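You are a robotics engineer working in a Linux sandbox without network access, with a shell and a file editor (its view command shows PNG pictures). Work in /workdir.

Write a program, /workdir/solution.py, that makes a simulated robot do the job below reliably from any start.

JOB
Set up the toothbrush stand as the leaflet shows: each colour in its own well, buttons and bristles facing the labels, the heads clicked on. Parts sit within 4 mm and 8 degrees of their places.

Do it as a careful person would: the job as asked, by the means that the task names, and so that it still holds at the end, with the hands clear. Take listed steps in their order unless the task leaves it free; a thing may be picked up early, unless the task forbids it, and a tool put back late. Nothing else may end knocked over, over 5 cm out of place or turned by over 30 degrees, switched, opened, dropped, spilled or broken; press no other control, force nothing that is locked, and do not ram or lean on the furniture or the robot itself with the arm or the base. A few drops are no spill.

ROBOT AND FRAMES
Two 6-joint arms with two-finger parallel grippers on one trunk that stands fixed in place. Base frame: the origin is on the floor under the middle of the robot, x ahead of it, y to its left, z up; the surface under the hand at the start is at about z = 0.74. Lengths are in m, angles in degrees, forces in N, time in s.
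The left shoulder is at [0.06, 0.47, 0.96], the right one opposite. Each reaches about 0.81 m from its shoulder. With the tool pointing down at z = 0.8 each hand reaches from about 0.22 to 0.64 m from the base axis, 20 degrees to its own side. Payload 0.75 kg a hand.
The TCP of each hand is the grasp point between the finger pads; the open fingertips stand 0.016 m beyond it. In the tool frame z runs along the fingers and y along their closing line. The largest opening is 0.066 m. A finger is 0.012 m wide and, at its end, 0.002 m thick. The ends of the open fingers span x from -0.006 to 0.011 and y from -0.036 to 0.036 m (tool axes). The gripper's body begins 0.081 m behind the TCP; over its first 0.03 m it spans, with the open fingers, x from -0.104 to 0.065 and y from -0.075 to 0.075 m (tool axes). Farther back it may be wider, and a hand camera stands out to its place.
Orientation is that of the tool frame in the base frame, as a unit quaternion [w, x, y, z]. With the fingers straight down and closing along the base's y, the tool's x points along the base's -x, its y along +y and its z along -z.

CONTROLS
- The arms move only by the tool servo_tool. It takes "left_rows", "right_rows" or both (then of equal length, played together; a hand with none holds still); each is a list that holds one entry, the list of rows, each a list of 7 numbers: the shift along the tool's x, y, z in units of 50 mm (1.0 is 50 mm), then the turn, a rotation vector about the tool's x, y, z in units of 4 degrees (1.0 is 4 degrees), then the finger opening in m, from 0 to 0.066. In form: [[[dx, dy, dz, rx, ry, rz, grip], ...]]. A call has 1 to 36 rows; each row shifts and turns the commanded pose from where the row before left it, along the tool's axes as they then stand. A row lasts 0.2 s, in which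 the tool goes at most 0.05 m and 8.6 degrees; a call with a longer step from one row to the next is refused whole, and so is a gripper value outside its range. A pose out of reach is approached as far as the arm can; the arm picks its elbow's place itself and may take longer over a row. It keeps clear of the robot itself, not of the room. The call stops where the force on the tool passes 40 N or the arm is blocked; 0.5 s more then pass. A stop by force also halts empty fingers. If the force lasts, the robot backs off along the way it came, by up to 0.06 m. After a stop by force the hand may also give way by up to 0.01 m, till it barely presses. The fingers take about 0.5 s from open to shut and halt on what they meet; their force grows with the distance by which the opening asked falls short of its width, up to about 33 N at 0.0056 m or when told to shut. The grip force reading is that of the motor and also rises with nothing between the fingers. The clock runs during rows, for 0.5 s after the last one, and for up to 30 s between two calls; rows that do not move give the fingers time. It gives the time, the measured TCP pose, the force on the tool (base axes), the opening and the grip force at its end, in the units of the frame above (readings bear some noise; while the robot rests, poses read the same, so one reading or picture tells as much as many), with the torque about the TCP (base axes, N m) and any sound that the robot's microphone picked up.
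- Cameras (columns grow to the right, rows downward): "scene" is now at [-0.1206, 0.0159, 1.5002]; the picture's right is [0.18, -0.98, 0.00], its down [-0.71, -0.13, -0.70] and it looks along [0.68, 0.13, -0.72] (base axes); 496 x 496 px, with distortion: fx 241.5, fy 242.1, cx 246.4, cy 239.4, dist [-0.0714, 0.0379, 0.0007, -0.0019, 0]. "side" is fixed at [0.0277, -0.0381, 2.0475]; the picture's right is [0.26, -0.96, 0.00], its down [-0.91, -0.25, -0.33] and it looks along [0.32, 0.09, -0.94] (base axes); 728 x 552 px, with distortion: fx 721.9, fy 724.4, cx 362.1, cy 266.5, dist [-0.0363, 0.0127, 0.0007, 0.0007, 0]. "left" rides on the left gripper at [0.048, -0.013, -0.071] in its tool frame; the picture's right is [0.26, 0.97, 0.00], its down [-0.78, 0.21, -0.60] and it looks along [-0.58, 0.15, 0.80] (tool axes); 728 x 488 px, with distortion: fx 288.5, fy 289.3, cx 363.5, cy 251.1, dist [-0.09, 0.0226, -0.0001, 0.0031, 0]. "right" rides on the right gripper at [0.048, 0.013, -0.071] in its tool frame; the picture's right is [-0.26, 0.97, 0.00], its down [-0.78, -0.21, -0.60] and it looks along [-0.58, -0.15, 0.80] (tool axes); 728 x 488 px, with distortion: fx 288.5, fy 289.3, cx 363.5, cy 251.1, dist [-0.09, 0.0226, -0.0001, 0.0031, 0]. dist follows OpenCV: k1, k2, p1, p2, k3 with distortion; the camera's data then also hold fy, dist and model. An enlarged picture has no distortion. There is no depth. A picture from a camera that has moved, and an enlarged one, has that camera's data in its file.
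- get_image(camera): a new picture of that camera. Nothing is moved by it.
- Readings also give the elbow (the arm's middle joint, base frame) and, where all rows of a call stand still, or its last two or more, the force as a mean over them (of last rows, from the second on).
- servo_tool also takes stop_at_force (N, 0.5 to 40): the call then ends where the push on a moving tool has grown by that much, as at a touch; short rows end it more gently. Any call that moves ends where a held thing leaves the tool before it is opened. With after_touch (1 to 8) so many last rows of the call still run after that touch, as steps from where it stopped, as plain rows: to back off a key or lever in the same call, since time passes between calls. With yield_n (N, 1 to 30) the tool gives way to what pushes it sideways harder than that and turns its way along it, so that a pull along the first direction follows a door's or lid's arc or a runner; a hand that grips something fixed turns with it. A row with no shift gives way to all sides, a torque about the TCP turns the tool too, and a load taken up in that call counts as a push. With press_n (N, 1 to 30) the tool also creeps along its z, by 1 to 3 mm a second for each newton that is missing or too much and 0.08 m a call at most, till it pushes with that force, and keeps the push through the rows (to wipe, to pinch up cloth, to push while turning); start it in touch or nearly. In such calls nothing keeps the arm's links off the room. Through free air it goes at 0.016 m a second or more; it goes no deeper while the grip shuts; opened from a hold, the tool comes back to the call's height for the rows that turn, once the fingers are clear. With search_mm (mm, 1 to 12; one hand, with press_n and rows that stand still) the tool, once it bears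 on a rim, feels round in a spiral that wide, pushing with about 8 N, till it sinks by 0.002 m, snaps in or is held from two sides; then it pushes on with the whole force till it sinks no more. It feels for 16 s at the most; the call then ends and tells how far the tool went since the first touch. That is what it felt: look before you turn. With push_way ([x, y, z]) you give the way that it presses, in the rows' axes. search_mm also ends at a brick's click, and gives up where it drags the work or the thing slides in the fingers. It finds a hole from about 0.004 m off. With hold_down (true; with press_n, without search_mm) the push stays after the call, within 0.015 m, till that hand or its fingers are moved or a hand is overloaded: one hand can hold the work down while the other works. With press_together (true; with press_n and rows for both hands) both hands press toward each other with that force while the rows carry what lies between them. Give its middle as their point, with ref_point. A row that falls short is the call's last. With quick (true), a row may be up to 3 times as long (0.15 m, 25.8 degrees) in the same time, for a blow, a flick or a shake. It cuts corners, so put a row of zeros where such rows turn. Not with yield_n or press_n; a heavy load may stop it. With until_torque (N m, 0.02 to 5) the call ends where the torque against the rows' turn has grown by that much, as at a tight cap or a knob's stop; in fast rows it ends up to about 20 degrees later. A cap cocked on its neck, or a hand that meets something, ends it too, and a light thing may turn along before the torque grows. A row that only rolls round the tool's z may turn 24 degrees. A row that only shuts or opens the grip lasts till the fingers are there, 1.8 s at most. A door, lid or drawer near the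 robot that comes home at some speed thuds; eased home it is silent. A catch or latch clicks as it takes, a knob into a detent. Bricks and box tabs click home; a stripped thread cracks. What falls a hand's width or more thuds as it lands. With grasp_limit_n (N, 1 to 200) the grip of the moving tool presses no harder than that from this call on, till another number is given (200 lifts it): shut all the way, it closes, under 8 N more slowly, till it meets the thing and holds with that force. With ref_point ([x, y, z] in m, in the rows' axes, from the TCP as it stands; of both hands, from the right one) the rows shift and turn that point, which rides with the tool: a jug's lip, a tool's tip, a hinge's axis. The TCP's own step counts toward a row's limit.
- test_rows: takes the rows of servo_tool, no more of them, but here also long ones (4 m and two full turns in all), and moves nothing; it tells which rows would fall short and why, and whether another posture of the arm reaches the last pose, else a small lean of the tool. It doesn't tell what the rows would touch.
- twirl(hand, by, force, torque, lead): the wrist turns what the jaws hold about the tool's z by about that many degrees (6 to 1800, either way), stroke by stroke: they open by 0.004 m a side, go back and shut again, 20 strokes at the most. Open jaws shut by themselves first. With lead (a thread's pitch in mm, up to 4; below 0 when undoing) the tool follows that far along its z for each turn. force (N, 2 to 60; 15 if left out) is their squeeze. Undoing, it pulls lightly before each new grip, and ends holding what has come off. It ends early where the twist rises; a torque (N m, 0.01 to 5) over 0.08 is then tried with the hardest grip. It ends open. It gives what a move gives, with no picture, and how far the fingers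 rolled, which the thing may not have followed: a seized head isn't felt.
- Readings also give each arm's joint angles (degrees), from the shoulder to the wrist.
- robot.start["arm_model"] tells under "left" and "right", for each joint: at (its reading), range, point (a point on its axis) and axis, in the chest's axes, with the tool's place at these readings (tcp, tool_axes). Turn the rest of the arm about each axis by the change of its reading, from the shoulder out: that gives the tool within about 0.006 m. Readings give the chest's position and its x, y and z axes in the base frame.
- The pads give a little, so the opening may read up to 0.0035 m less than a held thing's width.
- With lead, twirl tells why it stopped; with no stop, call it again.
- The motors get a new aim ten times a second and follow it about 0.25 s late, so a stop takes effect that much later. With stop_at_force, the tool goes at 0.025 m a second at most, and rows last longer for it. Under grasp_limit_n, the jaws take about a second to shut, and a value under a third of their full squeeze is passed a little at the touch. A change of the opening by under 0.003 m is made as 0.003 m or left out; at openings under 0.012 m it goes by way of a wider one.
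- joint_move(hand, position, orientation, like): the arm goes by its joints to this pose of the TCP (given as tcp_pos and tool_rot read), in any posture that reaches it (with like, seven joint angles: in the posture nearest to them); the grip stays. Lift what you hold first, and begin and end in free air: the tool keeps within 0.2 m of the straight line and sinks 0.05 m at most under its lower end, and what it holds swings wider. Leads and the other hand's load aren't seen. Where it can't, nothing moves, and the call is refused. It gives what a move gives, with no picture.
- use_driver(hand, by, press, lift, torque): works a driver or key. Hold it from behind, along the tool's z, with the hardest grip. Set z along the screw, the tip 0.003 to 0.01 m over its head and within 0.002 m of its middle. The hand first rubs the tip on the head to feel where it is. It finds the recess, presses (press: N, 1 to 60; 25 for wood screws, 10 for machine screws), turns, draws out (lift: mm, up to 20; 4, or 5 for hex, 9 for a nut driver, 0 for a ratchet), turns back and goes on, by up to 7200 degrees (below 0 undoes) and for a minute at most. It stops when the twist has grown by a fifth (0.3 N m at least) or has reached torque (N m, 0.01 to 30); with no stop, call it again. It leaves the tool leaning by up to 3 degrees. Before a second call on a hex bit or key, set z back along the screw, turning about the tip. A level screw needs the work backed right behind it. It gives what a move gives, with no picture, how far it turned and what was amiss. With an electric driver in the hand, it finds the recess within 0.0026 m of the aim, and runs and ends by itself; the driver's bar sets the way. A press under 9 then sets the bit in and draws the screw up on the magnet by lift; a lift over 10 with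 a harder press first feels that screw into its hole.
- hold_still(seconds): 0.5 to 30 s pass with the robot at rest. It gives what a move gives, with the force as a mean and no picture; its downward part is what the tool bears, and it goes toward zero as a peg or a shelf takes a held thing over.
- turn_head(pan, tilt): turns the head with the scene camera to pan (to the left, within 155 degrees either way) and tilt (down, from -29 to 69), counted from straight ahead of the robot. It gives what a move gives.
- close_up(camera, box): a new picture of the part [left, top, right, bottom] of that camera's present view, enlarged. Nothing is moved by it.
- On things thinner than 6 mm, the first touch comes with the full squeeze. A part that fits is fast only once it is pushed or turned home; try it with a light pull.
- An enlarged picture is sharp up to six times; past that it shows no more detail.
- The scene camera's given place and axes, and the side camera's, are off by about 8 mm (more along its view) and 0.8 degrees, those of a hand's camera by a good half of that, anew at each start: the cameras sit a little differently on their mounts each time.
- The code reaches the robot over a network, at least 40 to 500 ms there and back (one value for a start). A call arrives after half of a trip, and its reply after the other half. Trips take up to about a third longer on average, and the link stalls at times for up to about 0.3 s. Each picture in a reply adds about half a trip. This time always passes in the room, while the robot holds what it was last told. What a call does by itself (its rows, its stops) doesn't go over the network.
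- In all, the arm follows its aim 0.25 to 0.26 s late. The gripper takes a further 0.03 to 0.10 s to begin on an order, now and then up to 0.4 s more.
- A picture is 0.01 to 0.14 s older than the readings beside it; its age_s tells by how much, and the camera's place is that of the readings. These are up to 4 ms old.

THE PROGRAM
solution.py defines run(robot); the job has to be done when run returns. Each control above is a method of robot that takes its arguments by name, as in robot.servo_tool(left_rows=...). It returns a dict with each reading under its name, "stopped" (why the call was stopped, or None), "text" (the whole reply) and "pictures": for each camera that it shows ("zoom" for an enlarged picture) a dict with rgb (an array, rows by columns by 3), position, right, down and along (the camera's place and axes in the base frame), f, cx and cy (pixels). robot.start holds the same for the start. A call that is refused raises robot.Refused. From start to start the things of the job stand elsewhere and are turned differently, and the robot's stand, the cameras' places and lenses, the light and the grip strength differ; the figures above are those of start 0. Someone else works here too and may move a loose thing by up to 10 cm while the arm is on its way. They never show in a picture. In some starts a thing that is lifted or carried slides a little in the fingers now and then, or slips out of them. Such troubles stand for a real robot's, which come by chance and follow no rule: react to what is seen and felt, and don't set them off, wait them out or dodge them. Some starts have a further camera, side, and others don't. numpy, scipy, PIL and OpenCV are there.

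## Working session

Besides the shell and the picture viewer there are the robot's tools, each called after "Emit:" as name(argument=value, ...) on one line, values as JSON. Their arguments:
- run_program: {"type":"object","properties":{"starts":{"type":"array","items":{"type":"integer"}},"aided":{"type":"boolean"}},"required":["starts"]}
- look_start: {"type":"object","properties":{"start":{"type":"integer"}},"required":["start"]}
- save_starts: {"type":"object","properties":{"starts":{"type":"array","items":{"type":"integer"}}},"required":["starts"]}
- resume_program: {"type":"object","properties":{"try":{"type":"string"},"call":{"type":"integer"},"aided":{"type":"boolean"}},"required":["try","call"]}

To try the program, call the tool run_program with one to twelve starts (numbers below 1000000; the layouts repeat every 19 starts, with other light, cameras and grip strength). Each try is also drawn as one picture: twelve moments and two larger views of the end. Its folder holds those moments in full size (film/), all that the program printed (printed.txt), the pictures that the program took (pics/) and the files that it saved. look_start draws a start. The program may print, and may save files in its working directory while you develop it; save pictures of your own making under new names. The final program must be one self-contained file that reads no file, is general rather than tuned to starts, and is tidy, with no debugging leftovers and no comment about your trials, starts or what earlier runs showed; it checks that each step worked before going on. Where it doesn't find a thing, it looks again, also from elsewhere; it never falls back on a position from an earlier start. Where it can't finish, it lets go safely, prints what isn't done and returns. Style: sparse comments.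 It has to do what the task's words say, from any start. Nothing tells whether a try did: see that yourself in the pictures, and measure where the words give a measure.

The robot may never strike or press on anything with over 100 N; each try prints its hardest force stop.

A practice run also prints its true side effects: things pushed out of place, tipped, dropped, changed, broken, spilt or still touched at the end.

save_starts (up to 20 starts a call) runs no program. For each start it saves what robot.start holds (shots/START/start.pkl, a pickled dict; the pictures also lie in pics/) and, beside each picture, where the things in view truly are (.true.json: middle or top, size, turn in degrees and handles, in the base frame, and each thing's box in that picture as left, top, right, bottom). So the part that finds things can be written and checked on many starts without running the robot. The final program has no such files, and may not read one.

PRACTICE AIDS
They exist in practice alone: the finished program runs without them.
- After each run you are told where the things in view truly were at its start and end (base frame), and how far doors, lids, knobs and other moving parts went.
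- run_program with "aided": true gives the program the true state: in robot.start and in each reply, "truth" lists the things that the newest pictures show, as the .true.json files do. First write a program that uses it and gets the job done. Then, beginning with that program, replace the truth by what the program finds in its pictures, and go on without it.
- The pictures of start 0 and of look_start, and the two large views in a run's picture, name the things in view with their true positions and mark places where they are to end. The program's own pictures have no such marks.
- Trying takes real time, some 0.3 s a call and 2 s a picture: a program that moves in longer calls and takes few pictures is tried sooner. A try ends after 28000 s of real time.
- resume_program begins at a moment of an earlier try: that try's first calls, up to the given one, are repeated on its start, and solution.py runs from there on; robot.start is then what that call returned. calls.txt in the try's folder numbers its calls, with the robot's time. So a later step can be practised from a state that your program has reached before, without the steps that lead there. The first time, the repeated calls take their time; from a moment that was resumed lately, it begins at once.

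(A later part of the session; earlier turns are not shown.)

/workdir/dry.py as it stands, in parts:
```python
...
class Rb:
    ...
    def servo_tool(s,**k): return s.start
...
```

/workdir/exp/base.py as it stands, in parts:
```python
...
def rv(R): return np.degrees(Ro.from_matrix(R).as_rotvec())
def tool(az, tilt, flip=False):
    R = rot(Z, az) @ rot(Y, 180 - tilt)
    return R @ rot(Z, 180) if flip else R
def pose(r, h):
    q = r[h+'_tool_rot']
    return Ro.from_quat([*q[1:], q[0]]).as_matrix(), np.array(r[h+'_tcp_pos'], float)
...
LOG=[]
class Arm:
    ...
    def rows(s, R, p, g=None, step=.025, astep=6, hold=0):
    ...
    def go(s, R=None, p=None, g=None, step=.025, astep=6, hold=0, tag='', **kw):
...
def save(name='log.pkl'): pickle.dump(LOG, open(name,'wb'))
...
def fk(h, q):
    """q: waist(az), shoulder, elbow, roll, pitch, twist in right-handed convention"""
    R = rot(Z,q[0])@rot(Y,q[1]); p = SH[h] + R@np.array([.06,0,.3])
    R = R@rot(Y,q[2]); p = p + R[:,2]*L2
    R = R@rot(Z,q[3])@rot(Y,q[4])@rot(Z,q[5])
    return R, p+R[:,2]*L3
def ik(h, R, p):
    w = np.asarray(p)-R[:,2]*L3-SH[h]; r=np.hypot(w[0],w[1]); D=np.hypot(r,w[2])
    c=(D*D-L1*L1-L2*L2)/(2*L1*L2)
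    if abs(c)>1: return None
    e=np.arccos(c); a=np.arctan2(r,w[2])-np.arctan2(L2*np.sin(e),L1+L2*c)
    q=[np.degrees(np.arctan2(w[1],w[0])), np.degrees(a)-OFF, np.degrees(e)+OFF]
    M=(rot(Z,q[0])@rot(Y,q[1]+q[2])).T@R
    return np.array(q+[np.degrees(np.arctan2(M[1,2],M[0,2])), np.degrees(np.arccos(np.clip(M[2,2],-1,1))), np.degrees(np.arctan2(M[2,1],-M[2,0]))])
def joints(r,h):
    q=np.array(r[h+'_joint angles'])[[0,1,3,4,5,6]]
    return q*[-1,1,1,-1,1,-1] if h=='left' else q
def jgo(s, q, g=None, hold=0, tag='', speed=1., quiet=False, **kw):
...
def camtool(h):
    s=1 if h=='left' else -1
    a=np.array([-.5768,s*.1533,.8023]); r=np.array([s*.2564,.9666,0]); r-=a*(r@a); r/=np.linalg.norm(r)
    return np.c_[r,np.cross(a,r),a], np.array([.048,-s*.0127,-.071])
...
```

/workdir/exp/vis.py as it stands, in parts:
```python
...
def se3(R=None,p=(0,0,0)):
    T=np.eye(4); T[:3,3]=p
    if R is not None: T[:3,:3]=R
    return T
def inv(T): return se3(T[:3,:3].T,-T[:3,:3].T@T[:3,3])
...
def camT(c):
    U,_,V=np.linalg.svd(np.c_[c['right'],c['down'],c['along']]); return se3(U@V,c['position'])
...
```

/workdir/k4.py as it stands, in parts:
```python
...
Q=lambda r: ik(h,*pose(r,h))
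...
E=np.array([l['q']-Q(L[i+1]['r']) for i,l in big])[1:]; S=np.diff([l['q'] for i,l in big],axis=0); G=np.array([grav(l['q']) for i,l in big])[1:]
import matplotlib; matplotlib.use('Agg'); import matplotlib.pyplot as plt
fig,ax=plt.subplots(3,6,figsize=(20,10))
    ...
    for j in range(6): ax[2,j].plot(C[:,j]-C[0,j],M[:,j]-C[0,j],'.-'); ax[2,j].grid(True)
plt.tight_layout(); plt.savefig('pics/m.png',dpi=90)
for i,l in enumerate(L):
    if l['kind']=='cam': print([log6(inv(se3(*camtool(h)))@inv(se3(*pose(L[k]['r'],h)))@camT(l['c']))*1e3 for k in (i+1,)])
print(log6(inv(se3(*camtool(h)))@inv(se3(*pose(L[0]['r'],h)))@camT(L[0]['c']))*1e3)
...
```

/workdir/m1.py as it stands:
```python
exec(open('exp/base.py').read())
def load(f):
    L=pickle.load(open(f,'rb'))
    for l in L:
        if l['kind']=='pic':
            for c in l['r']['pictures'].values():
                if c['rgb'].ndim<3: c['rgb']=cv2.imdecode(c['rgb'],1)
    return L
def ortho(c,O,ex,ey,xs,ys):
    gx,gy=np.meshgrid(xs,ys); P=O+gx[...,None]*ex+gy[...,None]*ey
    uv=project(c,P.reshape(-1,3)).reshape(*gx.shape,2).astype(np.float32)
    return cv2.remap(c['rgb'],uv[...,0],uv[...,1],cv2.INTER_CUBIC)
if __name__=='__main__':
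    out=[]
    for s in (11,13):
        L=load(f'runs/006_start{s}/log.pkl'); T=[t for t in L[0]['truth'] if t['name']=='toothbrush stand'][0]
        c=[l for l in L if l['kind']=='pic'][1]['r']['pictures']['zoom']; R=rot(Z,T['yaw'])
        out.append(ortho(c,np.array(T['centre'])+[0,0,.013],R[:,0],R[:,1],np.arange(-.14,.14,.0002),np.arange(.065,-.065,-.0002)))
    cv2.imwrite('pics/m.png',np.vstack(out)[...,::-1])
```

```bash
cd /workdir && cat > plot.py <<'E'
import numpy as np, cv2
def panel(series,title='',w=320,h=260):
    im=np.full((h,w,3),255,np.uint8); xs=np.concatenate([s[0] for s in series]); ys=np.concatenate([s[1] for s in series])
    x0,x1,y0,y1=xs.min(),xs.max()+1e-9,ys.min(),ys.max()+1e-9
    f=lambda x,y:(int(40+(x-x0)/(x1-x0)*(w-50)),int(h-22-(y-y0)/(y1-y0)*(h-42)))
    for t in np.linspace(0,1,5):
        a=f(x0+t*(x1-x0),y0); cv2.line(im,a,(a[0],20),(220,)*3); cv2.putText(im,f'{x0+t*(x1-x0):.3g}',(a[0]-18,h-6),0,.35,(0,0,0))
        a=f(x0,y0+t*(y1-y0)); cv2.line(im,a,(w-10,a[1]),(220,)*3); cv2.putText(im,f'{y0+t*(y1-y0):.3g}',(0,a[1]+3),0,.35,(0,0,0))
    for k,s in enumerate(series):
        c=[(0,0,255),(255,0,0),(0,160,0),(0,0,0),(200,0,200),(0,160,200)][k%6]; P=[f(x,y) for x,y in zip(s[0],s[1])]
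        for p in P: cv2.circle(im,p,2,c,-1)
        if len(s)>2 and P: cv2.polylines(im,[np.array(P)],False,c)
    cv2.putText(im,title,(44,13),0,.45,(0,0,0)); return im
def grid(ims,cols,path='pics/m.png'):
    h=max(i.shape[0] for i in ims); w=max(i.shape[1] for i in ims); W=np.zeros((h*((len(ims)+cols-1)//cols),w*cols,3),np.uint8)
    for k,i in enumerate(ims): W[k//cols*h:k//cols*h+i.shape[0],k%cols*w:k%cols*w+i.shape[1]]=i
    cv2.imwrite(path,W)
E
python3 - <<'E'
s=open('/workdir/k4.py').read()
a=s.index("import matplotlib"); b=s.index("for i,l in enumerate(L):\n    if l['kind']=='cam'")
s=s[:a]+'''from plot import *
ims=[panel([(G[S[:,j]*s>1,j],E[S[:,j]*s>1,j]) for s in (1,-1)],f'lead vs grav {j}') if j else panel([(S[:,0],E[:,0])]) for j in range(6)]+[panel([(S[:,j],E[:,j])],'lead vs step') for j in range(6)]
sm=[l for l in L if l.get('tag')=='small']
CM=[(np.array([l['q'] for l in s]),np.array([Q(l['r']) for l in s])) for s in (sm[:45],sm[45:90],sm[90:])]
ims+=[panel([(C[:,j]-C[0,j],M[:,j]-C[0,j],1) for C,M in CM],'read vs cmd') for j in range(6)]
grid(ims,6)
'''+s[b:]
open('/workdir/k4.py','w').write(s)
E
python3 k4.py
```

```text
settle 1 [0.089 0.135 0.181 0.216 0.144 0.249] [0.553 0.545 0.517] 1.146666666666666
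settle 2 [0.042 0.046 0.082 0.104 0.083 0.125] [0.175 0.143 0.195] 1.1450000000000022
[[0.4219, -0.4953, 1.0217], [0.4216, -0.4953, 1.0216], [0.4214, -0.4951, 1.0216]]
[array([ 0.863, -0.133,  0.838, -1.213, -0.577, -1.452])]
[array([ 1.291, -0.536,  0.314,  1.417, -1.998,  1.365])]
[array([ 0.848, -0.479,  1.181,  0.699, -1.364, -1.436])]
[array([ 0.781, -1.101,  0.455, -0.293, -0.81 ,  0.474])]
[array([ 1.097, -0.481,  0.424,  0.199, -2.272,  1.197])]
[array([ 0.829, -0.727, -1.137, -0.197, -1.188,  1.188])]
[array([ 1.172, -0.489,  1.118, -0.755, -0.265,  0.142])]
[array([ 1.157, -0.439,  0.779,  0.031, -1.623,  1.14 ])]
[array([ 0.77 , -0.998, -0.691,  0.12 , -0.605, -0.621])]
[array([ 1.025, -0.703,  0.689,  0.819, -0.407, -0.935])]
[ 1.2   -0.82   0.384 -1.684 -1.311  1.142]
0.775 [ 0.559 -0.42   0.774] [-0.09 -0.3   0.29  0.22 -0.46 -0.09] [2.9, -0.3, 5.0] [3.17, 0.05, 5.3] [0.06, 0.45, -0.02]
0.772 [ 0.558 -0.42   0.772] [-0.08  0.03  0.06  0.22 -0.57 -0.08] [1.8, -0.4, 5.3] [3.3, -0.08, 5.44] [0.01, 0.4, 0.01]
0.769 [ 0.558 -0.42   0.768] [-0.09 -0.14  0.12  0.2  -0.57 -0.08] [-0.5, -0.1, 5.5] [-0.29, -0.55, 5.15] [0.04, 0.39, 0.01]
0.766 [ 0.558 -0.42   0.764] [-0.09 -0.15 -0.05  0.2  -0.4  -0.09] [1.6, 0.3, 4.7] [1.76, 0.11, 5.03] [0.05, 0.45, -0.03]
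0.763 [ 0.558 -0.42   0.761] [-0.14 -0.23  0.04  0.34 -0.42 -0.21] [1.1, -0.2, 4.8] [1.65, -0.1, 5.29] [0.02, 0.41, -0.02]
0.76 [ 0.558 -0.42   0.759] [-0.08 -0.16 -0.01  0.22 -0.31 -0.09] [1.8, 1.2, 5.6] [2.36, 0.08, 5.11] [0.01, 0.43, -0.01]
0.757 [ 0.557 -0.42   0.756] [-0.13 -0.13  0.01  0.33 -0.59 -0.2 ] [-8.6, -1.9, 8.2] [-7.5, -1.24, 7.6] [0.05, 0.2, -0.03]
0.754 [ 0.558 -0.42   0.756] [-0.13  0.26 -0.11  0.34 -0.76 -0.21] [-6.3, -0.7, 11.2] [-6.2, -0.95, 11.76] [0.03, 0.48, -0.05]
0.751 [ 0.558 -0.42   0.756] [-0.12  0.58 -0.09  0.34 -1.09 -0.2 ] [-8.6, -0.9, 14.7] [-8.98, -1.09, 14.93] [0.03, 0.46, -0.03]
0.748 [ 0.558 -0.42   0.755] [-0.12  0.89 -0.08  0.34 -1.42 -0.2 ] [-22.7, -2.4, 21.0] [-18.75, -2.39, 20.71] [0.07, 0.14, -0.03]
0.745 [ 0.558 -0.42   0.755] [-0.11  1.21 -0.04  0.34 -1.78 -0.31] [-24.8, -2.4, 24.0] [-25.64, -2.64, 24.38] [0.03, 0.08, -0.02]
0.742 [ 0.558 -0.42   0.755] [-0.08  1.58 -0.08  0.34 -2.1  -0.27] [-19.1, -1.6, 28.8] [-19.08, -1.97, 27.55] [-0.05, 0.66, -0.03]
0.739 [ 0.558 -0.42   0.755] [-0.08  1.98 -0.22  0.36 -2.25 -0.29] [-22.2, -2.3, 32.2] [-22.14, -1.97, 31.32] [-0.09, 0.72, -0.04]
0.736 [ 0.559 -0.418  0.756] [-0.27  2.37 -0.14  0.1  -2.58 -0.21] [4.5, 1.5, 0.2] None [0.01, 0.32, -0.07]
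```

View /workdir/pics/m.png

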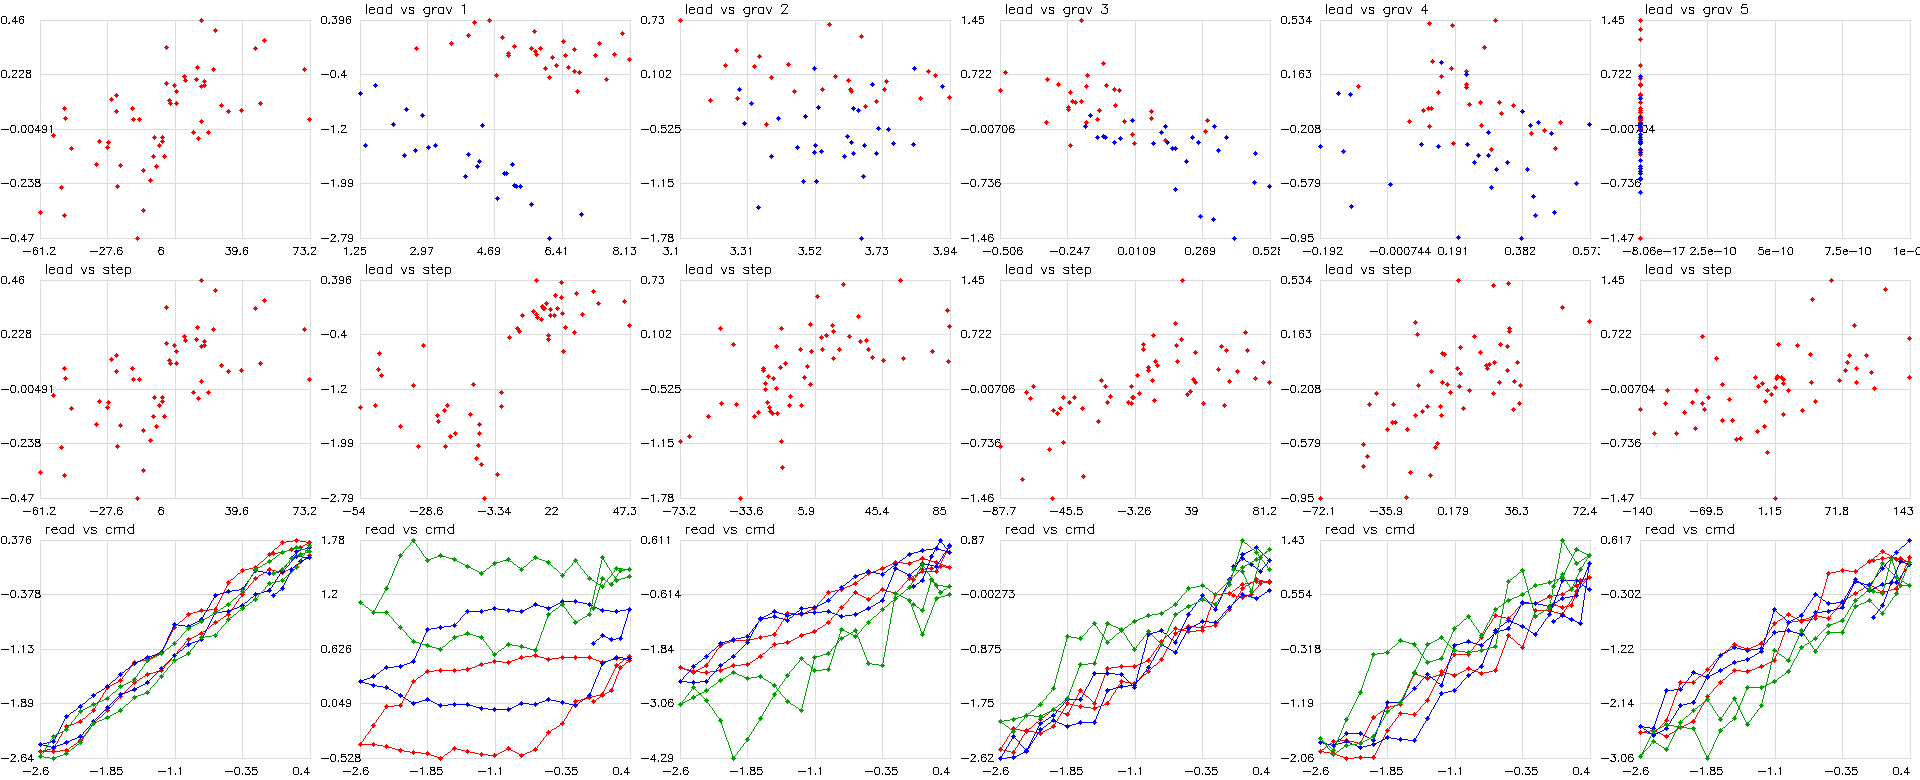

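```bash
cd /workdir && cat > k5.py <<'E'
from m3 import *
np.set_printoptions(precision=2)
L=load('runs/009_start1/log.pkl'); h='right'
for l in L:
    if l.get('tag')=='press': print(l['p'][2].round(3),l['r']['right_tcp_pos'],l['r']['right_tool_rot'],joints(l['r'],h))
TC=se3(*camtool(h))
for i,l in enumerate(L):
    if l['kind']=='cam':
        Tc=camT(l['c'])@inv(TC)
        print('cam',(Tc[:3,3]*1e3).round(1),[(np.array(L[k]['r']['right_tcp_pos'])*1e3-Tc[:3,3]*1e3).round(1) for k in (i-3,i-2,i-1,i+1)],(fk(h,joints(L[i+1]['r'],h))[1]*1e3-Tc[:3,3]*1e3).round(1))
print({k:(v.tolist() if hasattr(v,'tolist') else v) for k,v in l['c'].items()} if 0 else [l['c']['position'].tolist()+l['c']['along'].tolist() for l in L if l['kind']=='cam'][:2])
sm=[l for l in L if l.get('tag')=='small']
for l in sm[90:115]: print((l['q']).round(2),joints(l['r'],h),((pose(l['r'],h)[1]-fk(h,joints(l['r'],h))[1])*1e3))
E
python3 k5.py
```

```text
0.775 [0.5592, -0.4199, 0.7736] [-0.004, -0.001, 1.0, -0.002] [ 5.8 43.8 78.7 -0.2 58.   5.8]
0.772 [0.5585, -0.4201, 0.7725] [-0.004, -0.001, 1.0, -0.002] [ 5.8 43.9 79.  -0.2 57.7  5.8]
0.769 [0.5583, -0.42, 0.7683] [-0.005, -0.001, 1.0, -0.002] [ 5.8 44.3 79.  -0.2 57.3  5.8]
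0.766 [0.5578, -0.42, 0.7645] [-0.005, -0.001, 1.0, -0.002] [ 5.8 44.7 79.1 -0.2 56.8  5.8]
0.763 [0.558, -0.42, 0.7612] [-0.005, -0.001, 1.0, -0.003] [ 5.8 45.1 79.1 -0.2 56.5  5.8]
0.76 [0.5583, -0.4201, 0.7586] [-0.004, -0.001, 1.0, -0.002] [ 5.8 45.4 79.1 -0.2 56.1  5.8]
0.757 [0.5575, -0.4201, 0.7559] [-0.006, -0.001, 1.0, -0.003] [ 5.8 45.7 79.1 -0.2 55.9  5.8]
0.754 [0.5576, -0.4201, 0.7558] [-0.005, -0.001, 1.0, -0.003] [ 5.8 45.7 79.1 -0.2 55.9  5.8]
0.751 [0.5577, -0.4202, 0.7557] [-0.005, -0.001, 1.0, -0.003] [ 5.8 45.7 79.1 -0.2 55.8  5.8]
0.748 [0.5578, -0.4202, 0.7555] [-0.005, -0.001, 1.0, -0.003] [ 5.8 45.7 79.1 -0.3 55.8  5.8]
0.745 [0.558, -0.4202, 0.7555] [-0.005, 0.0, 1.0, -0.003] [ 5.8 45.8 79.1 -0.3 55.8  5.9]
0.742 [0.558, -0.4205, 0.7555] [-0.005, 0.0, 1.0, -0.003] [ 5.8 45.8 79.  -0.3 55.8  5.9]
0.739 [0.5581, -0.4205, 0.7554] [-0.004, 0.0, 1.0, -0.003] [ 5.8 45.8 79.  -0.3 55.8  5.9]
0.736 [0.5587, -0.418, 0.7562] [-0.003, -0.001, 1.0, -0.001] [ 6.  45.7 79.  -0.1 55.8  5.9]
cam [ 421.4 -494.1 1021.1] [array([ 0.5, -1.2,  0.6]), array([ 0.2, -1.2,  0.5]), array([ 0. , -1. ,  0.5]), array([-0.2, -1. ,  0.5])] [ 0.1 -1.4  0.6]
cam [ 523.7 -420.  1003.3] [array([-0.4, -1.7,  0.5]), array([ 0.3, -1.2,  0.4]), array([ 0.4, -1.1,  0.5]), array([ 0.5, -1. ,  0.6])] [ 0.8 -1.1  0.3]
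cam [ 330.5 -221.7 1074.9] [array([ 1.4, -1.1,  0.9]), array([-0. , -1.2,  0.8]), array([-0.1, -1.2,  0.7]), array([-0.3, -1.3,  0.6])] [-0.2 -0.8  0.8]
cam [ 374.1 -152.7  977.3] [array([-0.3, -2.9,  0.2]), array([-0.2, -1.6,  0.3]), array([-0.1, -1.3,  0.6]), array([-0. , -0.9,  1. ])] [ 0.4 -0.6  0.8]
cam [ 503.9 -164.5  961.8] [array([ 0.3, -1. ,  0.4]), array([ 0.2, -1. ,  0.4]), array([ 0.1, -1. ,  0.4]), array([-0.1, -1. ,  0.4])] [-0.2 -0.9  0. ]
cam [ 595.1 -436.4  925.5] [array([ 0.4, -0.7,  1.8]), array([ 0.4, -1.1,  1.4]), array([ 0.2, -1.3,  1. ]), array([-0. , -1.4,  0.5])] [ 0.4 -1.   0.2]
cam [ 459.7 -153.  1037.2] [array([ 0.5, -0.6,  0.4]), array([ 0.4, -1. ,  0.6]), array([ 0.3, -1.4,  0.4]), array([ 0.1, -1.6,  0.4])] [ 0.6 -1.2  0.8]
cam [ 430.4 -401.6  942.3] [array([-0.8, -1. ,  0.5]), array([-0.3, -1. ,  0.8]), array([-0.1, -1. ,  0.8]), array([ 0. , -1. ,  0.9])] [ 0.2 -0.8  0.7]
cam [ 529.1 -369.7  906.5] [array([ 0.7, -1.7,  0.7]), array([ 0.3, -1.3,  0.6]), array([ 0.2, -1.3,  0.7]), array([ 0.1, -1.2,  0.8])] [ 0.2 -0.9  0.8]
cam [ 479.7 -340.6 1013.6] [array([-1.2, -0.8, -0.5]), array([-0.7, -1. , -0.1]), array([-0.4, -1.2,  0.4]), array([-0.1, -1.3,  0.6])] [ 0.2 -0.9  0.5]
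[[0.3668, -0.523, 1.0818, 0.6495, 0.3402, -0.68], [0.4724, -0.4318, 1.0721, 0.6144, 0.1405, -0.7764]]
[ 52.25  50.96  31.24 -24.53  47.91  30.35] [ 52.2  52.1  30.2 -24.1  48.7  30. ] [ 0.3  -0.44 -0.28]
[ 52.35  51.06  31.34 -24.43  48.01  30.45] [ 52.2  52.6  29.8 -24.1  49.1  29.9] [-0.37  0.1   0.56]
[ 52.45  51.16  31.44 -24.33  48.11  30.55] [ 52.4  52.5  30.6 -24.3  48.9  30.4] [ 0.44 -0.3   1.12]
[ 52.55  51.26  31.54 -24.23  48.21  30.65] [ 52.4  52.5  30.5 -23.8  48.9  30.1] [-0.14 -0.2  -0.02]
[ 52.65  51.36  31.64 -24.13  48.31  30.75] [ 52.5  52.5  30.7 -23.9  49.1  30.2] [ 0.13 -0.37  0.  ]
[ 52.5   51.21  31.49 -24.28  48.16  30.6 ] [ 52.5  52.5  30.8 -23.9  49.2  30.3] [-0.11 -0.01  0.51]
[ 52.35  51.06  31.34 -24.43  48.01  30.45] [ 52.4  52.5  30.8 -23.9  49.1  30.3] [-0.51  0.3   0.28]
[ 52.2   50.91  31.19 -24.58  47.86  30.3 ] [ 52.3  52.6  30.3 -24.2  48.9  30. ] [-0.43 -0.12  0.15]
[ 52.05  50.76  31.04 -24.73  47.71  30.15] [ 52.2  52.6  30.5 -24.5  48.7  29.9] [-0.16  0.24  0.91]
[ 51.9   50.61  30.89 -24.88  47.56  30.  ] [ 51.9  52.7  29.7 -24.3  48.7  29.4] [-0.53 -0.36  0.16]
[ 51.75  50.46  30.74 -25.03  47.41  29.85] [ 51.7  52.6  29.8 -24.3  48.5  29.4] [-0.16  0.07  0.19]
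[ 51.6   50.31  30.59 -25.18  47.26  29.7 ] [ 51.6  52.7  29.4 -24.5  48.4  29.1] [-0.1  -0.08  0.27]
[ 51.45  50.16  30.44 -25.33  47.11  29.55] [ 51.5  52.7  29.4 -24.8  48.1  29.1] [-0.25 -0.06  0.72]
[ 51.3   50.01  30.29 -25.48  46.96  29.4 ] [ 51.4  52.7  28.6 -24.8  48.3  28.6] [-0.16 -0.09  0.05]
[ 51.15  49.86  30.14 -25.63  46.81  29.25] [ 51.2  52.7  28.7 -24.9  48.1  28.5] [-0.02 -0.16  1.23]
[ 51.    49.71  29.99 -25.78  46.66  29.1 ] [ 51.   52.6  28.8 -24.9  47.6  28.2] [-0.42 -0.1   0.21]
[ 50.85  49.56  29.84 -25.93  46.51  28.95] [ 51.   52.7  28.3 -25.2  47.7  28.3] [ 0.19 -0.42 -0.12]
[ 50.7   49.41  29.69 -26.08  46.36  28.8 ] [ 50.7  52.7  28.  -24.9  47.9  27.8] [-0.02 -0.14 -0.15]
[ 50.55  49.26  29.54 -26.23  46.21  28.65] [ 50.6  52.8  27.6 -25.1  47.8  27.5] [-0.08 -0.49  1.2 ]
[ 50.4   49.11  29.39 -26.38  46.06  28.5 ] [ 50.4  52.8  26.9 -25.2  47.8  27.2] [-0.61  0.22  0.49]
[ 50.25  48.96  29.24 -26.53  45.91  28.35] [ 50.3  52.7  27.1 -26.   47.4  27.8] [-0.27  0.25  0.4 ]
[ 50.1   48.81  29.09 -26.68  45.76  28.2 ] [ 50.3  52.6  27.8 -26.4  46.8  27.8] [ 0.25 -0.59 -0.11]
[ 49.95  48.66  28.94 -26.83  45.61  28.05] [ 50.   52.4  28.  -26.3  46.6  27.7] [-0.   -0.25  0.84]
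[ 49.8   48.51  28.79 -26.98  45.46  27.9 ] [ 49.9  52.3  27.9 -26.4  46.3  27.5] [-0.3  -0.24  0.1 ]
[ 49.65  48.36  28.64 -27.13  45.31  27.75] [ 49.6  52.3  27.7 -26.4  46.4  27.1] [-0.35 -0.03 -0.03]
```

```bash
cd /workdir && cat > exp/e7.py <<'E'
def jm(A,q):
    R,p=fk(A.h,q); x=Ro.from_matrix(R).as_quat(); like=np.array(q)*([-1,1,1,-1,1,-1] if A.h=='left' else 1)
    r=A.robot.joint_move(hand=A.h,position=list(map(float,p)),orientation=[float(x[3]),*map(float,x[:3])],like=[float(v) for v in np.insert(like,2,0)])
    A.R,A.p=R,p; return r
def run(robot):
    try: run2(robot)
    finally: save()
def run2(robot):
    L, A = Arm(robot,'left'), Arm(robot,'right')
    L.go(p=L.p+[0,0,.05]); park={'left':ik('left',tool(10,45),[.42,.53,1.12]),'right':ik('right',tool(-10,45),[.42,-.53,1.12])}
    for B in (L,A): jm(B,park[B.h])
    q=ik(A.h,tool(30,50),[.55,.04,1.05]); A.jgo(q-4,quiet=True); A.jgo(q,quiet=True,hold=4)
    def rec(tag,r): LOG.append(dict(kind='s',tag=tag,r=r,R=A.R,p=A.p,q=ik(A.h,A.R,A.p)))
    for i in range(10): rec('zero',robot.servo_tool(right_rows=[[[0,0,0,0,0,0,.066]]*2]))
    for i in range(14): rec('tiny',robot.servo_tool(right_rows=[A.rows(A.R,A.p+[0,0,-.00002],hold=1)]))
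    for i in range(14): rec('small',robot.servo_tool(right_rows=[A.rows(A.R,A.p+[0,0,-.001],hold=0)]))
    for i in range(14): rec('smallhold',robot.servo_tool(right_rows=[A.rows(A.R,A.p+[0,0,-.001],hold=6)]))
    for i in range(14): rec('smallslow',robot.servo_tool(right_rows=[A.rows(A.R,A.p+[0,0,-.001],step=.00021,hold=0)]))
    for i in range(14): rec('jm',jm(A,ik(A.h,A.R,A.p+[0,0,-.001])))
    for i in range(8): rec('jm0',jm(A,ik(A.h,A.R,A.p)))
    print(LOG[-1]['r']['text'][:200])
E
cat exp/base.py exp/e7.py > solution.py
cat > k6.py <<'E'
exec(open('exp/base.py').read()); import sys
np.set_printoptions(precision=2)
L=[l for l in pickle.load(open(sys.argv[1],'rb')) if l['kind']=='s']; h='right'
for l in L: r=l['r']; print(l['tag'],r['time_s'],(l['q']-joints(r,h)),(pose(r,h)[1]-l['p'])*1e3,r.get('right_mean force',r['right_force']))
E
```

```text
(no output)
```

Emit:
run_program(starts=[1])

```text
start 1: the program ran to its end; ended at 120 s after 93 calls; force stops 0; side effects: none; picture: runs/010_start1/film.png
truly, at the start (base frame, m): toothbrush stand middle [0.424, 0.095, 0.753], turned -94.0 degrees; pink brush handle middle [0.475, 0.341, 0.831], turned -94.0 degrees; pink ring middle [0.426, 0.372, 0.744], turned -40.0 degrees; brush hood middle [0.574, -0.213, 0.785], turned -47.0 degrees; blue brush handle middle [0.531, 0.306, 0.831], turned -98.0 degrees; blue ring middle [0.513, 0.174, 0.744], turned 17.0 degrees; brush hood middle [0.255, -0.1, 0.785], turned 2.0 degrees; green brush handle middle [0.619, 0.202, 0.831], turned -84.0 degrees; green ring middle [0.395, 0.476, 0.744], turned 94.0 degrees; brush hood middle [0.543, -0.032, 0.785], turned -81.0 degrees; sand timer middle [0.342, 0.136, 0.781], turned -153.0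 degrees; brush head middle [0.363, -0.088, 0.786], turned -76.0 degrees; brush head middle [0.374, -0.132, 0.786], turned -76.0 degrees; brush head middle [0.385, -0.175, 0.786], turned -76.0 degrees; peg block middle [0.375, -0.132, 0.75], turned -76.0 degrees
truly, at the end (base frame, m): toothbrush stand middle [0.424, 0.095, 0.753], turned -94.0 degrees; pink brush handle middle [0.475, 0.341, 0.831], turned -94.0 degrees; pink ring middle [0.426, 0.372, 0.744], turned -40.0 degrees; brush hood middle [0.574, -0.213, 0.785], turned -47.0 degrees; blue brush handle middle [0.531, 0.306, 0.831], turned -98.0 degrees; blue ring middle [0.513, 0.174, 0.744], turned 17.0 degrees; brush hood middle [0.255, -0.1, 0.785], turned 2.0 degrees; green brush handle middle [0.619, 0.202, 0.831], turned -84.0 degrees; green ring middle [0.395, 0.476, 0.744], turned 94.0 degrees; brush hood middle [0.543, -0.032, 0.785], turned -81.0 degrees; sand timer middle [0.342, 0.136, 0.781], turned -153.0 degrees; brush head middle [0.363, -0.088, 0.786], turned -76.0 degrees; brush head middle [0.374, -0.132, 0.786], turned -76.0 degrees; brush head middle [0.385, -0.175, 0.786], turned -76.0 degrees; toothbrush stand leaflet middle [0.766, 0.064, 0.873], turned -90.0 degrees; peg block middle [0.375, -0.132, 0.75], turned -76.0 degrees
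 left t 1.0 cmd [0.3334 0.1182 1.0347] err mm [ -1.1   1.5 -10.8] deg [ 1.03  0.8  -0.  ] F [-3.4, 3.2, -8.4] w 0.066 0.0 None []
time_s: 119.8
left_tcp_pos: [0.4204, 0.5302, 1.1137]
left_tool_rot: [0.372, -0.082, 0.924, 0.031]
left_force: [0.8, 0.3, -1.4]
left_torque: [-0.01, -0.02, 0.0]
left_gripper_width: 0.066
left_gripper_f
```

```bash
cd /workdir && python3 k6.py runs/010_start1/log.pkl
```

```text
zero 12.8 [-0.11 -1.78  2.38 -0.01 -1.22  0.29] [ 1.2  1.  -6.6] [-3.86, -4.56, 1.5]
zero 13.9 [-0.11 -1.78  2.38 -0.01 -1.32  0.29] [ 1.1  1.2 -7.2] [-3.64, -4.61, 1.23]
zero 14.9 [-0.11 -1.88  2.38 -0.01 -1.32  0.29] [ 1.   1.2 -7.6] [-3.79, -5.06, 1.2]
zero 16.0 [-0.11 -1.88  2.38 -0.01 -1.32  0.29] [ 0.9  1.2 -7.9] [-3.65, -5.3, 1.45]
zero 17.0 [-0.11 -1.88  2.38 -0.01 -1.32  0.29] [ 0.9  1.2 -8.3] [-3.73, -5.07, 1.1]
zero 18.1 [-0.11 -1.88  2.28 -0.01 -1.32  0.29] [ 1.   1.2 -8.6] [-3.85, -4.94, 1.04]
zero 19.1 [-0.11 -1.88  2.28 -0.01 -1.32  0.29] [ 0.9  1.2 -8.9] [-3.67, -4.93, 1.07]
zero 20.2 [-0.11 -1.98  2.28 -0.01 -1.32  0.29] [ 0.7  1.2 -9.4] [-3.64, -4.91, 0.96]
zero 21.2 [-0.11 -1.98  2.28 -0.01 -1.32  0.29] [ 0.7  1.2 -9.7] [-3.9, -4.93, 0.37]
zero 22.3 [-0.11 -1.98  2.28 -0.01 -1.32  0.29] [ 0.7  1.3 -9.8] [-3.85, -4.95, 0.77]
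tiny 23.4 [-0.11 -1.98  2.3  -0.01 -1.32  0.29] [  0.7    1.3  -10.08] [-3.71, -4.8, 0.65]
tiny 24.4 [-0.11 -1.99  2.31 -0.01 -1.43  0.3 ] [  0.7    1.1  -10.46] [-3.85, -4.79, 0.65]
tiny 25.5 [-0.11 -1.99  2.32 -0.02 -1.44  0.3 ] [  0.6    1.1  -10.64] [-3.67, -4.54, 0.4]
tiny 26.5 [-0.11 -2.1   2.34 -0.02 -1.45  0.3 ] [  0.6    1.2  -10.92] [-3.4, -4.68, 0.27]
tiny 27.6 [-0.11 -2.1   2.35 -0.02 -1.46  0.31] [  0.8   1.5 -11.1] [-3.8, -4.87, 0.6]
tiny 28.6 [-0.11 -2.11  2.36 -0.02 -1.46  0.31] [  0.8    1.5  -11.28] [-3.51, -4.38, 0.51]
tiny 29.7 [-0.11 -2.11  2.38 -0.02 -1.47  0.31] [  0.8    1.5  -11.56] [-3.57, -4.4, 0.66]
tiny 30.7 [-0.11 -2.12  2.39 -0.02 -1.48  0.32] [  0.7    1.4  -11.74] [-3.32, -4.3, 0.5]
tiny 31.8 [-0.11 -2.12  2.41 -0.03 -1.49  0.32] [  0.7    1.4  -11.92] [-3.5, -4.59, 0.77]
tiny 32.8 [-0.11 -2.23  2.42 -0.03 -1.5   0.32] [  0.7   1.5 -12.1] [-3.24, -4.32, 0.56]
tiny 33.9 [-0.11 -2.23  2.43 -0.03 -1.5   0.33] [  0.7    1.4  -12.28] [-3.17, -4.4, 0.78]
tiny 34.9 [-0.11 -2.24  2.45 -0.03 -1.51  0.33] [  0.7    1.4  -12.46] [-2.97, -4.11, 0.25]
tiny 36.0 [-0.11 -2.24  2.46 -0.03 -1.52  0.33] [  0.7    1.4  -12.54] [-3.3, -3.72, 0.39]
tiny 37.0 [-0.11 -2.24  2.47 -0.03 -1.53  0.34] [  0.7    1.4  -12.72] [-2.81, -3.79, 0.61]
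small 37.9 [-0.11 -2.08  1.22 -0.12 -1.12  0.29] [  0.2    1.3  -19.12] [9.1, 8.9, 4.5]
small 38.7 [-0.11 -2.19  1.04 -0.09 -1.    0.24] [  0.3    1.7  -21.62] [10.0, 12.1, 4.8]
small 39.6 [-0.11 -2.39  1.62 -0.17 -1.37  0.38] [  0.4    1.7  -20.92] [7.2, 9.8, 4.2]
small 40.4 [-0.11 -2.48  1.58 -0.15 -1.32  0.32] [  0.4    1.9  -22.12] [10.0, 13.5, 5.1]
small 41.3 [-0.11 -2.46  0.71 -0.12 -0.86  0.26] [  0.4    2.   -27.22] [14.2, 17.7, 5.1]
small 42.1 [-0.11 -2.52  0.63 -0.1  -0.79  0.3 ] [  0.3    2.1  -28.52] [14.5, 18.2, 4.4]
small 43.0 [-0.11 -2.58  0.42 -0.17 -0.71  0.23] [  0.4    2.   -30.42] [15.4, 20.8, 4.5]
small 43.8 [-0.11 -2.72  0.4  -0.14 -0.62  0.26] [  0.6    2.   -31.62] [17.3, 20.7, 5.2]
small 44.7 [-0.11 -2.66 -0.64  0.08 -0.23 -0.01] [  0.4    1.3  -37.62] [20.3, 24.6, 4.6]
small 45.6 [-0.11 -2.8  -0.19  0.01 -0.43  0.01] [  0.5    1.2  -36.52] [15.5, 17.6, 1.7]
small 46.4 [-0.11 -2.82 -0.25  0.04 -0.42 -0.06] [  0.6    1.4  -37.22] [20.5, 25.0, 4.5]
small 47.3 [-0.11 -2.94 -0.03  0.07 -0.51 -0.04] [  0.8    1.5  -37.12] [10.3, 14.0, 0.1]
small 48.1 [-0.11 -3.06  0.48 -0.   -0.79  0.08] [  0.9    1.5  -35.72] [6.2, 7.6, -2.1]
small 49.0 [-0.11 -3.06 -0.02  0.03 -0.56 -0.  ] [  0.7    1.5  -37.92] [21.8, 26.2, 3.5]
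smallhold 51.0 [-0.11 -3.07  0.37 -0.04 -0.83  0.12] [  0.9    1.4  -36.22] [11.91, 15.17, 0.55]
smallhold 53.1 [-0.01 -3.07  0.66 -0.11 -0.8   0.23] [  1.     1.3  -34.72] [18.09, 22.79, 3.89]
smallhold 55.1 [-0.01 -3.06  0.33  0.02 -0.76  0.05] [  0.9    1.6  -36.62] [20.49, 25.09, 4.06]
smallhold 57.2 [-0.01 -3.05  0.09  0.05 -0.62  0.07] [  0.6    1.1  -37.52] [21.34, 26.23, 3.71]
smallhold 59.2 [-0.01 -3.04 -0.25  0.08 -0.38 -0.02] [  0.4    0.9  -39.42] [22.2, 27.59, 3.58]
smallhold 61.3 [-0.01 -3.02  0.1   0.01 -0.63  0.09] [  0.5    0.8  -37.62] [14.2, 17.86, 0.65]
smallhold 63.3 [-0.01 -3.    0.24 -0.06 -0.68  0.21] [  0.6    1.   -36.22] [20.19, 25.18, 3.75]
smallhold 65.4 [-0.01 -2.97 -0.43  0.07 -0.32 -0.08] [  0.2    0.5  -39.72] [22.15, 27.23, 3.35]
smallhold 67.4 [-0.01 -2.74 -1.1   0.1   0.04 -0.17] [  0.2    0.3  -41.22] [22.85, 28.27, 2.75]
smallhold 69.5 [-0.01 -2.71 -0.78  0.14 -0.2  -0.06] [ -0.2    0.2  -39.32] [20.5, 25.28, 2.27]
smallhold 71.5 [-0.01 -2.68 -0.46  0.07 -0.34 -0.05] [ -0.2    0.3  -37.52] [13.08, 16.24, 0.72]
smallhold 73.6 [-0.01 -2.64 -0.45 -0.   -0.37  0.06] [ -0.2    0.4  -36.72] [20.6, 25.81, 3.23]
smallhold 75.6 [-0.01 -2.6  -0.44  0.03 -0.3  -0.03] [ -0.2    0.5  -36.52] [20.2, 25.28, 3.34]
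smallhold 77.7 [-0.01 -2.66 -0.44 -0.04 -0.43  0.08] [ -0.2    0.4  -35.82] [20.05, 25.04, 2.99]
smallslow 79.3 [-0.01 -2.61 -0.95  0.09 -0.25 -0.21] [ -0.5   -0.6  -38.62] [13.7, 16.5, 0.4]
smallslow 81.0 [-0.01 -2.56 -1.26  0.12  0.03 -0.2 ] [ -0.8   -0.3  -40.02] [22.5, 28.7, 1.9]
smallslow 82.6 [-0.01 -2.51 -0.98  0.15 -0.1  -0.19] [ -0.5   -0.5  -38.32] [19.2, 25.5, 1.1]
smallslow 84.3 [-0.01 -2.06 -2.2   0.28  0.39 -0.49] [ -1.3   -1.5  -40.02] [14.1, 18.1, -0.4]
smallslow 86.0 [-0.01 -2.   -2.32  0.41  0.57 -0.48] [ -1.3   -1.6  -39.52] [19.9, 24.7, 2.8]
smallslow 87.7 [-0.01 -1.94 -2.35  0.54  0.56 -0.77] [ -1.1   -1.9  -39.62] [21.0, 25.1, 2.9]
smallslow 89.3 [-0.11 -1.88 -2.08  0.47  0.34 -0.67] [ -1.2   -1.8  -38.22] [10.8, 12.5, -1.1]
smallslow 91.0 [-0.11 -1.92 -2.32  0.5   0.53 -0.66] [ -1.5   -1.8  -38.52] [20.8, 25.2, 1.2]
smallslow 92.6 [-0.11 -1.76 -3.16  0.63  1.02 -0.85] [ -2.3   -2.5  -42.32] [22.7, 26.8, 1.7]
smallslow 94.3 [-0.11 -1.69 -3.    0.56  0.82 -0.75] [ -2.4   -2.4  -40.92] [21.3, 27.1, 2.0]
smallslow 95.9 [-0.11 -1.72 -2.75  0.59  0.71 -0.74] [ -2.4   -2.4  -39.32] [15.6, 18.1, 1.1]
smallslow 97.6 [-0.11 -1.66 -2.9   0.62  0.81 -0.93] [ -2.6   -2.4  -39.82] [15.0, 18.8, -0.4]
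smallslow 99.2 [-0.11 -1.38 -3.46  0.65  1.01 -1.03] [ -3.1   -3.2  -40.72] [22.2, 27.4, 2.1]
smallslow 100.9 [-0.11 -1.41 -3.31  0.68  0.91 -0.92] [ -3.4   -3.   -39.32] [16.5, 20.8, 1.1]
jm 101.8 [-0.11 -1.54 -0.48  0.21 -0.09 -0.32] [ -0.7    0.   -22.12] [-11.7, -13.9, -5.9]
jm 102.7 [-0.11 -1.56 -0.24  0.13 -0.39 -0.21] [ -0.6    0.   -20.62] [-2.8, -3.5, -0.5]
jm 103.5 [-0.11 -1.58 -0.01  0.06 -0.49 -0.11] [ -0.6   -0.2  -19.62] [2.2, 4.6, 1.6]
jm 104.4 [-0.11 -1.6   0.22 -0.01 -0.58 -0.  ] [ -0.5    0.   -18.52] [8.7, 11.8, 4.5]
jm 105.2 [-0.11 -1.62  0.44 -0.08 -0.67  0.1 ] [ -0.4    0.2  -17.62] [6.9, 9.0, 4.8]
jm 106.1 [-0.11 -1.64  0.57 -0.05 -0.76  0.11] [ -0.3    0.3  -16.72] [8.5, 11.1, 4.7]
jm 107.0 [-0.11 -1.55  0.69 -0.13 -0.75  0.11] [ -0.1    0.5  -16.22] [7.6, 9.6, 4.6]
jm 107.8 [-0.11 -1.57  0.3  -0.   -0.74  0.02] [ -0.7   -0.1  -18.32] [8.2, 11.7, 4.9]
jm 108.7 [-0.11 -1.58  0.32 -0.07 -0.73  0.12] [ -0.6    0.3  -18.22] [9.1, 12.0, 4.6]
jm 109.5 [-0.11 -1.59  0.43 -0.05 -0.72  0.13] [ -0.6    0.4  -17.82] [9.6, 11.7, 4.9]
jm 110.4 [-0.11 -1.6   0.54 -0.12 -0.8   0.13] [ -0.6    0.4  -17.32] [9.2, 11.0, 5.9]
jm 111.2 [-0.11 -1.61  0.55 -0.09 -0.78  0.14] [ -0.3    0.3  -17.32] [9.4, 10.4, 3.9]
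jm 112.1 [-0.11 -1.61  0.55 -0.17 -0.77  0.24] [ -0.5    0.3  -17.02] [8.9, 10.7, 4.8]
jm 112.9 [-0.11 -1.62  0.65 -0.14 -0.85  0.25] [ -0.4    0.3  -16.52] [8.6, 10.4, 4.8]
jm0 113.8 [-0.11 -1.62  0.65 -0.14 -0.75  0.25] [ -0.4    0.3  -16.52] [7.7, 10.6, 5.1]
jm0 114.6 [-0.11 -1.62  0.65 -0.14 -0.75  0.25] [ -0.4    0.2  -16.72] [7.1, 9.9, 4.3]
jm0 115.5 [-0.11 -1.62  0.55 -0.14 -0.75  0.25] [ -0.4    0.2  -17.02] [6.0, 8.4, 4.7]
jm0 116.3 [-0.11 -1.62  0.55 -0.14 -0.75  0.25] [ -0.4    0.1  -17.12] [5.0, 7.8, 3.8]
jm0 117.2 [-0.11 -1.62  0.55 -0.14 -0.75  0.25] [ -0.4    0.1  -17.32] [4.9, 6.9, 3.6]
jm0 118.1 [-0.01 -1.62  0.55 -0.14 -0.75  0.25] [ -0.4    0.1  -17.52] [4.4, 5.4, 3.2]
jm0 118.9 [-0.01 -1.62  0.45 -0.14 -0.75  0.25] [ -0.4    0.   -17.62] [3.4, 5.8, 2.8]
jm0 119.8 [-0.01 -1.62  0.45 -0.14 -0.75  0.25] [ -0.4    0.   -17.72] [3.8, 5.0, 3.4]
```

```bash
cd /workdir && python3 - <<'E'
s=open('exp/e7.py').read()
a=s.index("    q=ik(A.h,tool(30,50)")
s=s[:a]+'''    q=ik(A.h,tool(30,25),[.45,-.12,1.0]); jm(A,q); p0=A.p
    def rec(tag,r): LOG.append(dict(kind='s',tag=tag,r=r,R=A.R,p=A.p,q=ik(A.h,A.R,A.p)))
    for tag,n,amp,step in (('few',50,.001,.03),('many',25,.001,.00021),('big',50,.02,.03)):
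        jm(A,q)
        for i in range(n):
            rows=[]
            for k in range(3 if tag=='many' else 1): rows+=A.rows(A.R,p0+[0,0,amp],step=step)+A.rows(A.R,p0,step=step)
            rec(tag,robot.servo_tool(right_rows=[rows+[[0,0,0,0,0,0,.066]]]))
'''
open('exp/e8.py','w').write(s)
E
cat exp/base.py exp/e8.py > solution.py
cat > k6.py <<'E'
exec(open('exp/base.py').read()); import sys
from plot import *
L=[l for l in pickle.load(open(sys.argv[1],'rb')) if l['kind']=='s']; h='right'; ims=[]
for tag in ('few','many','big'):
    S=[l for l in L if l['tag']==tag]; E=np.array([np.r_[(pose(l['r'],h)[1]-l['p'])*1e3,rv(pose(l['r'],h)[0]@l['R'].T)] for l in S]); n=np.arange(len(S))
    ims+=[panel([(n,E[:,j],1) for j in (0,1)],tag+' xy'),panel([(n,E[:,2],1)],'z'),panel([(n,E[:,j],1) for j in (3,4,5)],'rot')]
    print(tag,np.diff(E,axis=0).std(0))
grid(ims,3)
E
```

```text
(no output)
```

Emit:
run_program(starts=[1])

```text
start 1: the program ran to its end; ended at 306 s after 132 calls; force stops 0; side effects: none; picture: runs/011_start1/film.png
truly, at the start (base frame, m): toothbrush stand middle [0.424, 0.095, 0.753], turned -94.0 degrees; pink brush handle middle [0.475, 0.341, 0.831], turned -94.0 degrees; pink ring middle [0.426, 0.372, 0.744], turned -40.0 degrees; brush hood middle [0.574, -0.213, 0.785], turned -47.0 degrees; blue brush handle middle [0.531, 0.306, 0.831], turned -98.0 degrees; blue ring middle [0.513, 0.174, 0.744], turned 17.0 degrees; brush hood middle [0.255, -0.1, 0.785], turned 2.0 degrees; green brush handle middle [0.619, 0.202, 0.831], turned -84.0 degrees; green ring middle [0.395, 0.476, 0.744], turned 94.0 degrees; brush hood middle [0.543, -0.032, 0.785], turned -81.0 degrees; sand timer middle [0.342, 0.136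, 0.781], turned -153.0 degrees; brush head middle [0.363, -0.088, 0.786], turned -76.0 degrees; brush head middle [0.374, -0.132, 0.786], turned -76.0 degrees; brush head middle [0.385, -0.175, 0.786], turned -76.0 degrees; peg block middle [0.375, -0.132, 0.75], turned -76.0 degrees
truly, at the end (base frame, m): toothbrush stand middle [0.424, 0.095, 0.753], turned -94.0 degrees; pink brush handle middle [0.475, 0.341, 0.831], turned -94.0 degrees; pink ring middle [0.426, 0.372, 0.744], turned -40.0 degrees; brush hood middle [0.574, -0.213, 0.785], turned -47.0 degrees; blue brush handle middle [0.531, 0.306, 0.831], turned -98.0 degrees; blue ring middle [0.513, 0.174, 0.744], turned 17.0 degrees; brush hood middle [0.255, -0.1, 0.785], turned 2.0 degrees; green brush handle middle [0.619, 0.202, 0.831], turned -84.0 degrees; green ring middle [0.395, 0.476, 0.744], turned 94.0 degrees; brush hood middle [0.543, -0.032, 0.785], turned -81.0 degrees; sand timer middle [0.342, 0.136, 0.781], turned -153.0 degrees; brush head middle [0.363, -0.088, 0.786], turned -76.0 degrees; brush head middle [0.374, -0.132, 0.786], turned -76.0 degrees; brush head middle [0.385, -0.175, 0.786], turned -76.0 degrees; peg block middle [0.375, -0.132, 0.75], turned -76.0 degrees; toothbrush stand leaflet middle [0.766, 0.064, 0.873], turned -90.0 degrees
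 left t 1.0 cmd [0.3334 0.1182 1.0347] err mm [ -1.1   1.5 -10.8] deg [ 1.03  0.8  -0.  ] F [-3.4, 3.2, -8.4] w 0.066 0.0 None []
```

```bash
cd /workdir && python3 k6.py runs/011_start1/log.pkl
```

```text
few [0.0566 0.0802 0.1247 0.0315 0.0318 0.0071]
many [0.162  0.1824 0.2635 0.0596 0.0482 0.0219]
big [0.7231 0.6477 1.7124 0.1766 0.1854 0.1191]
```

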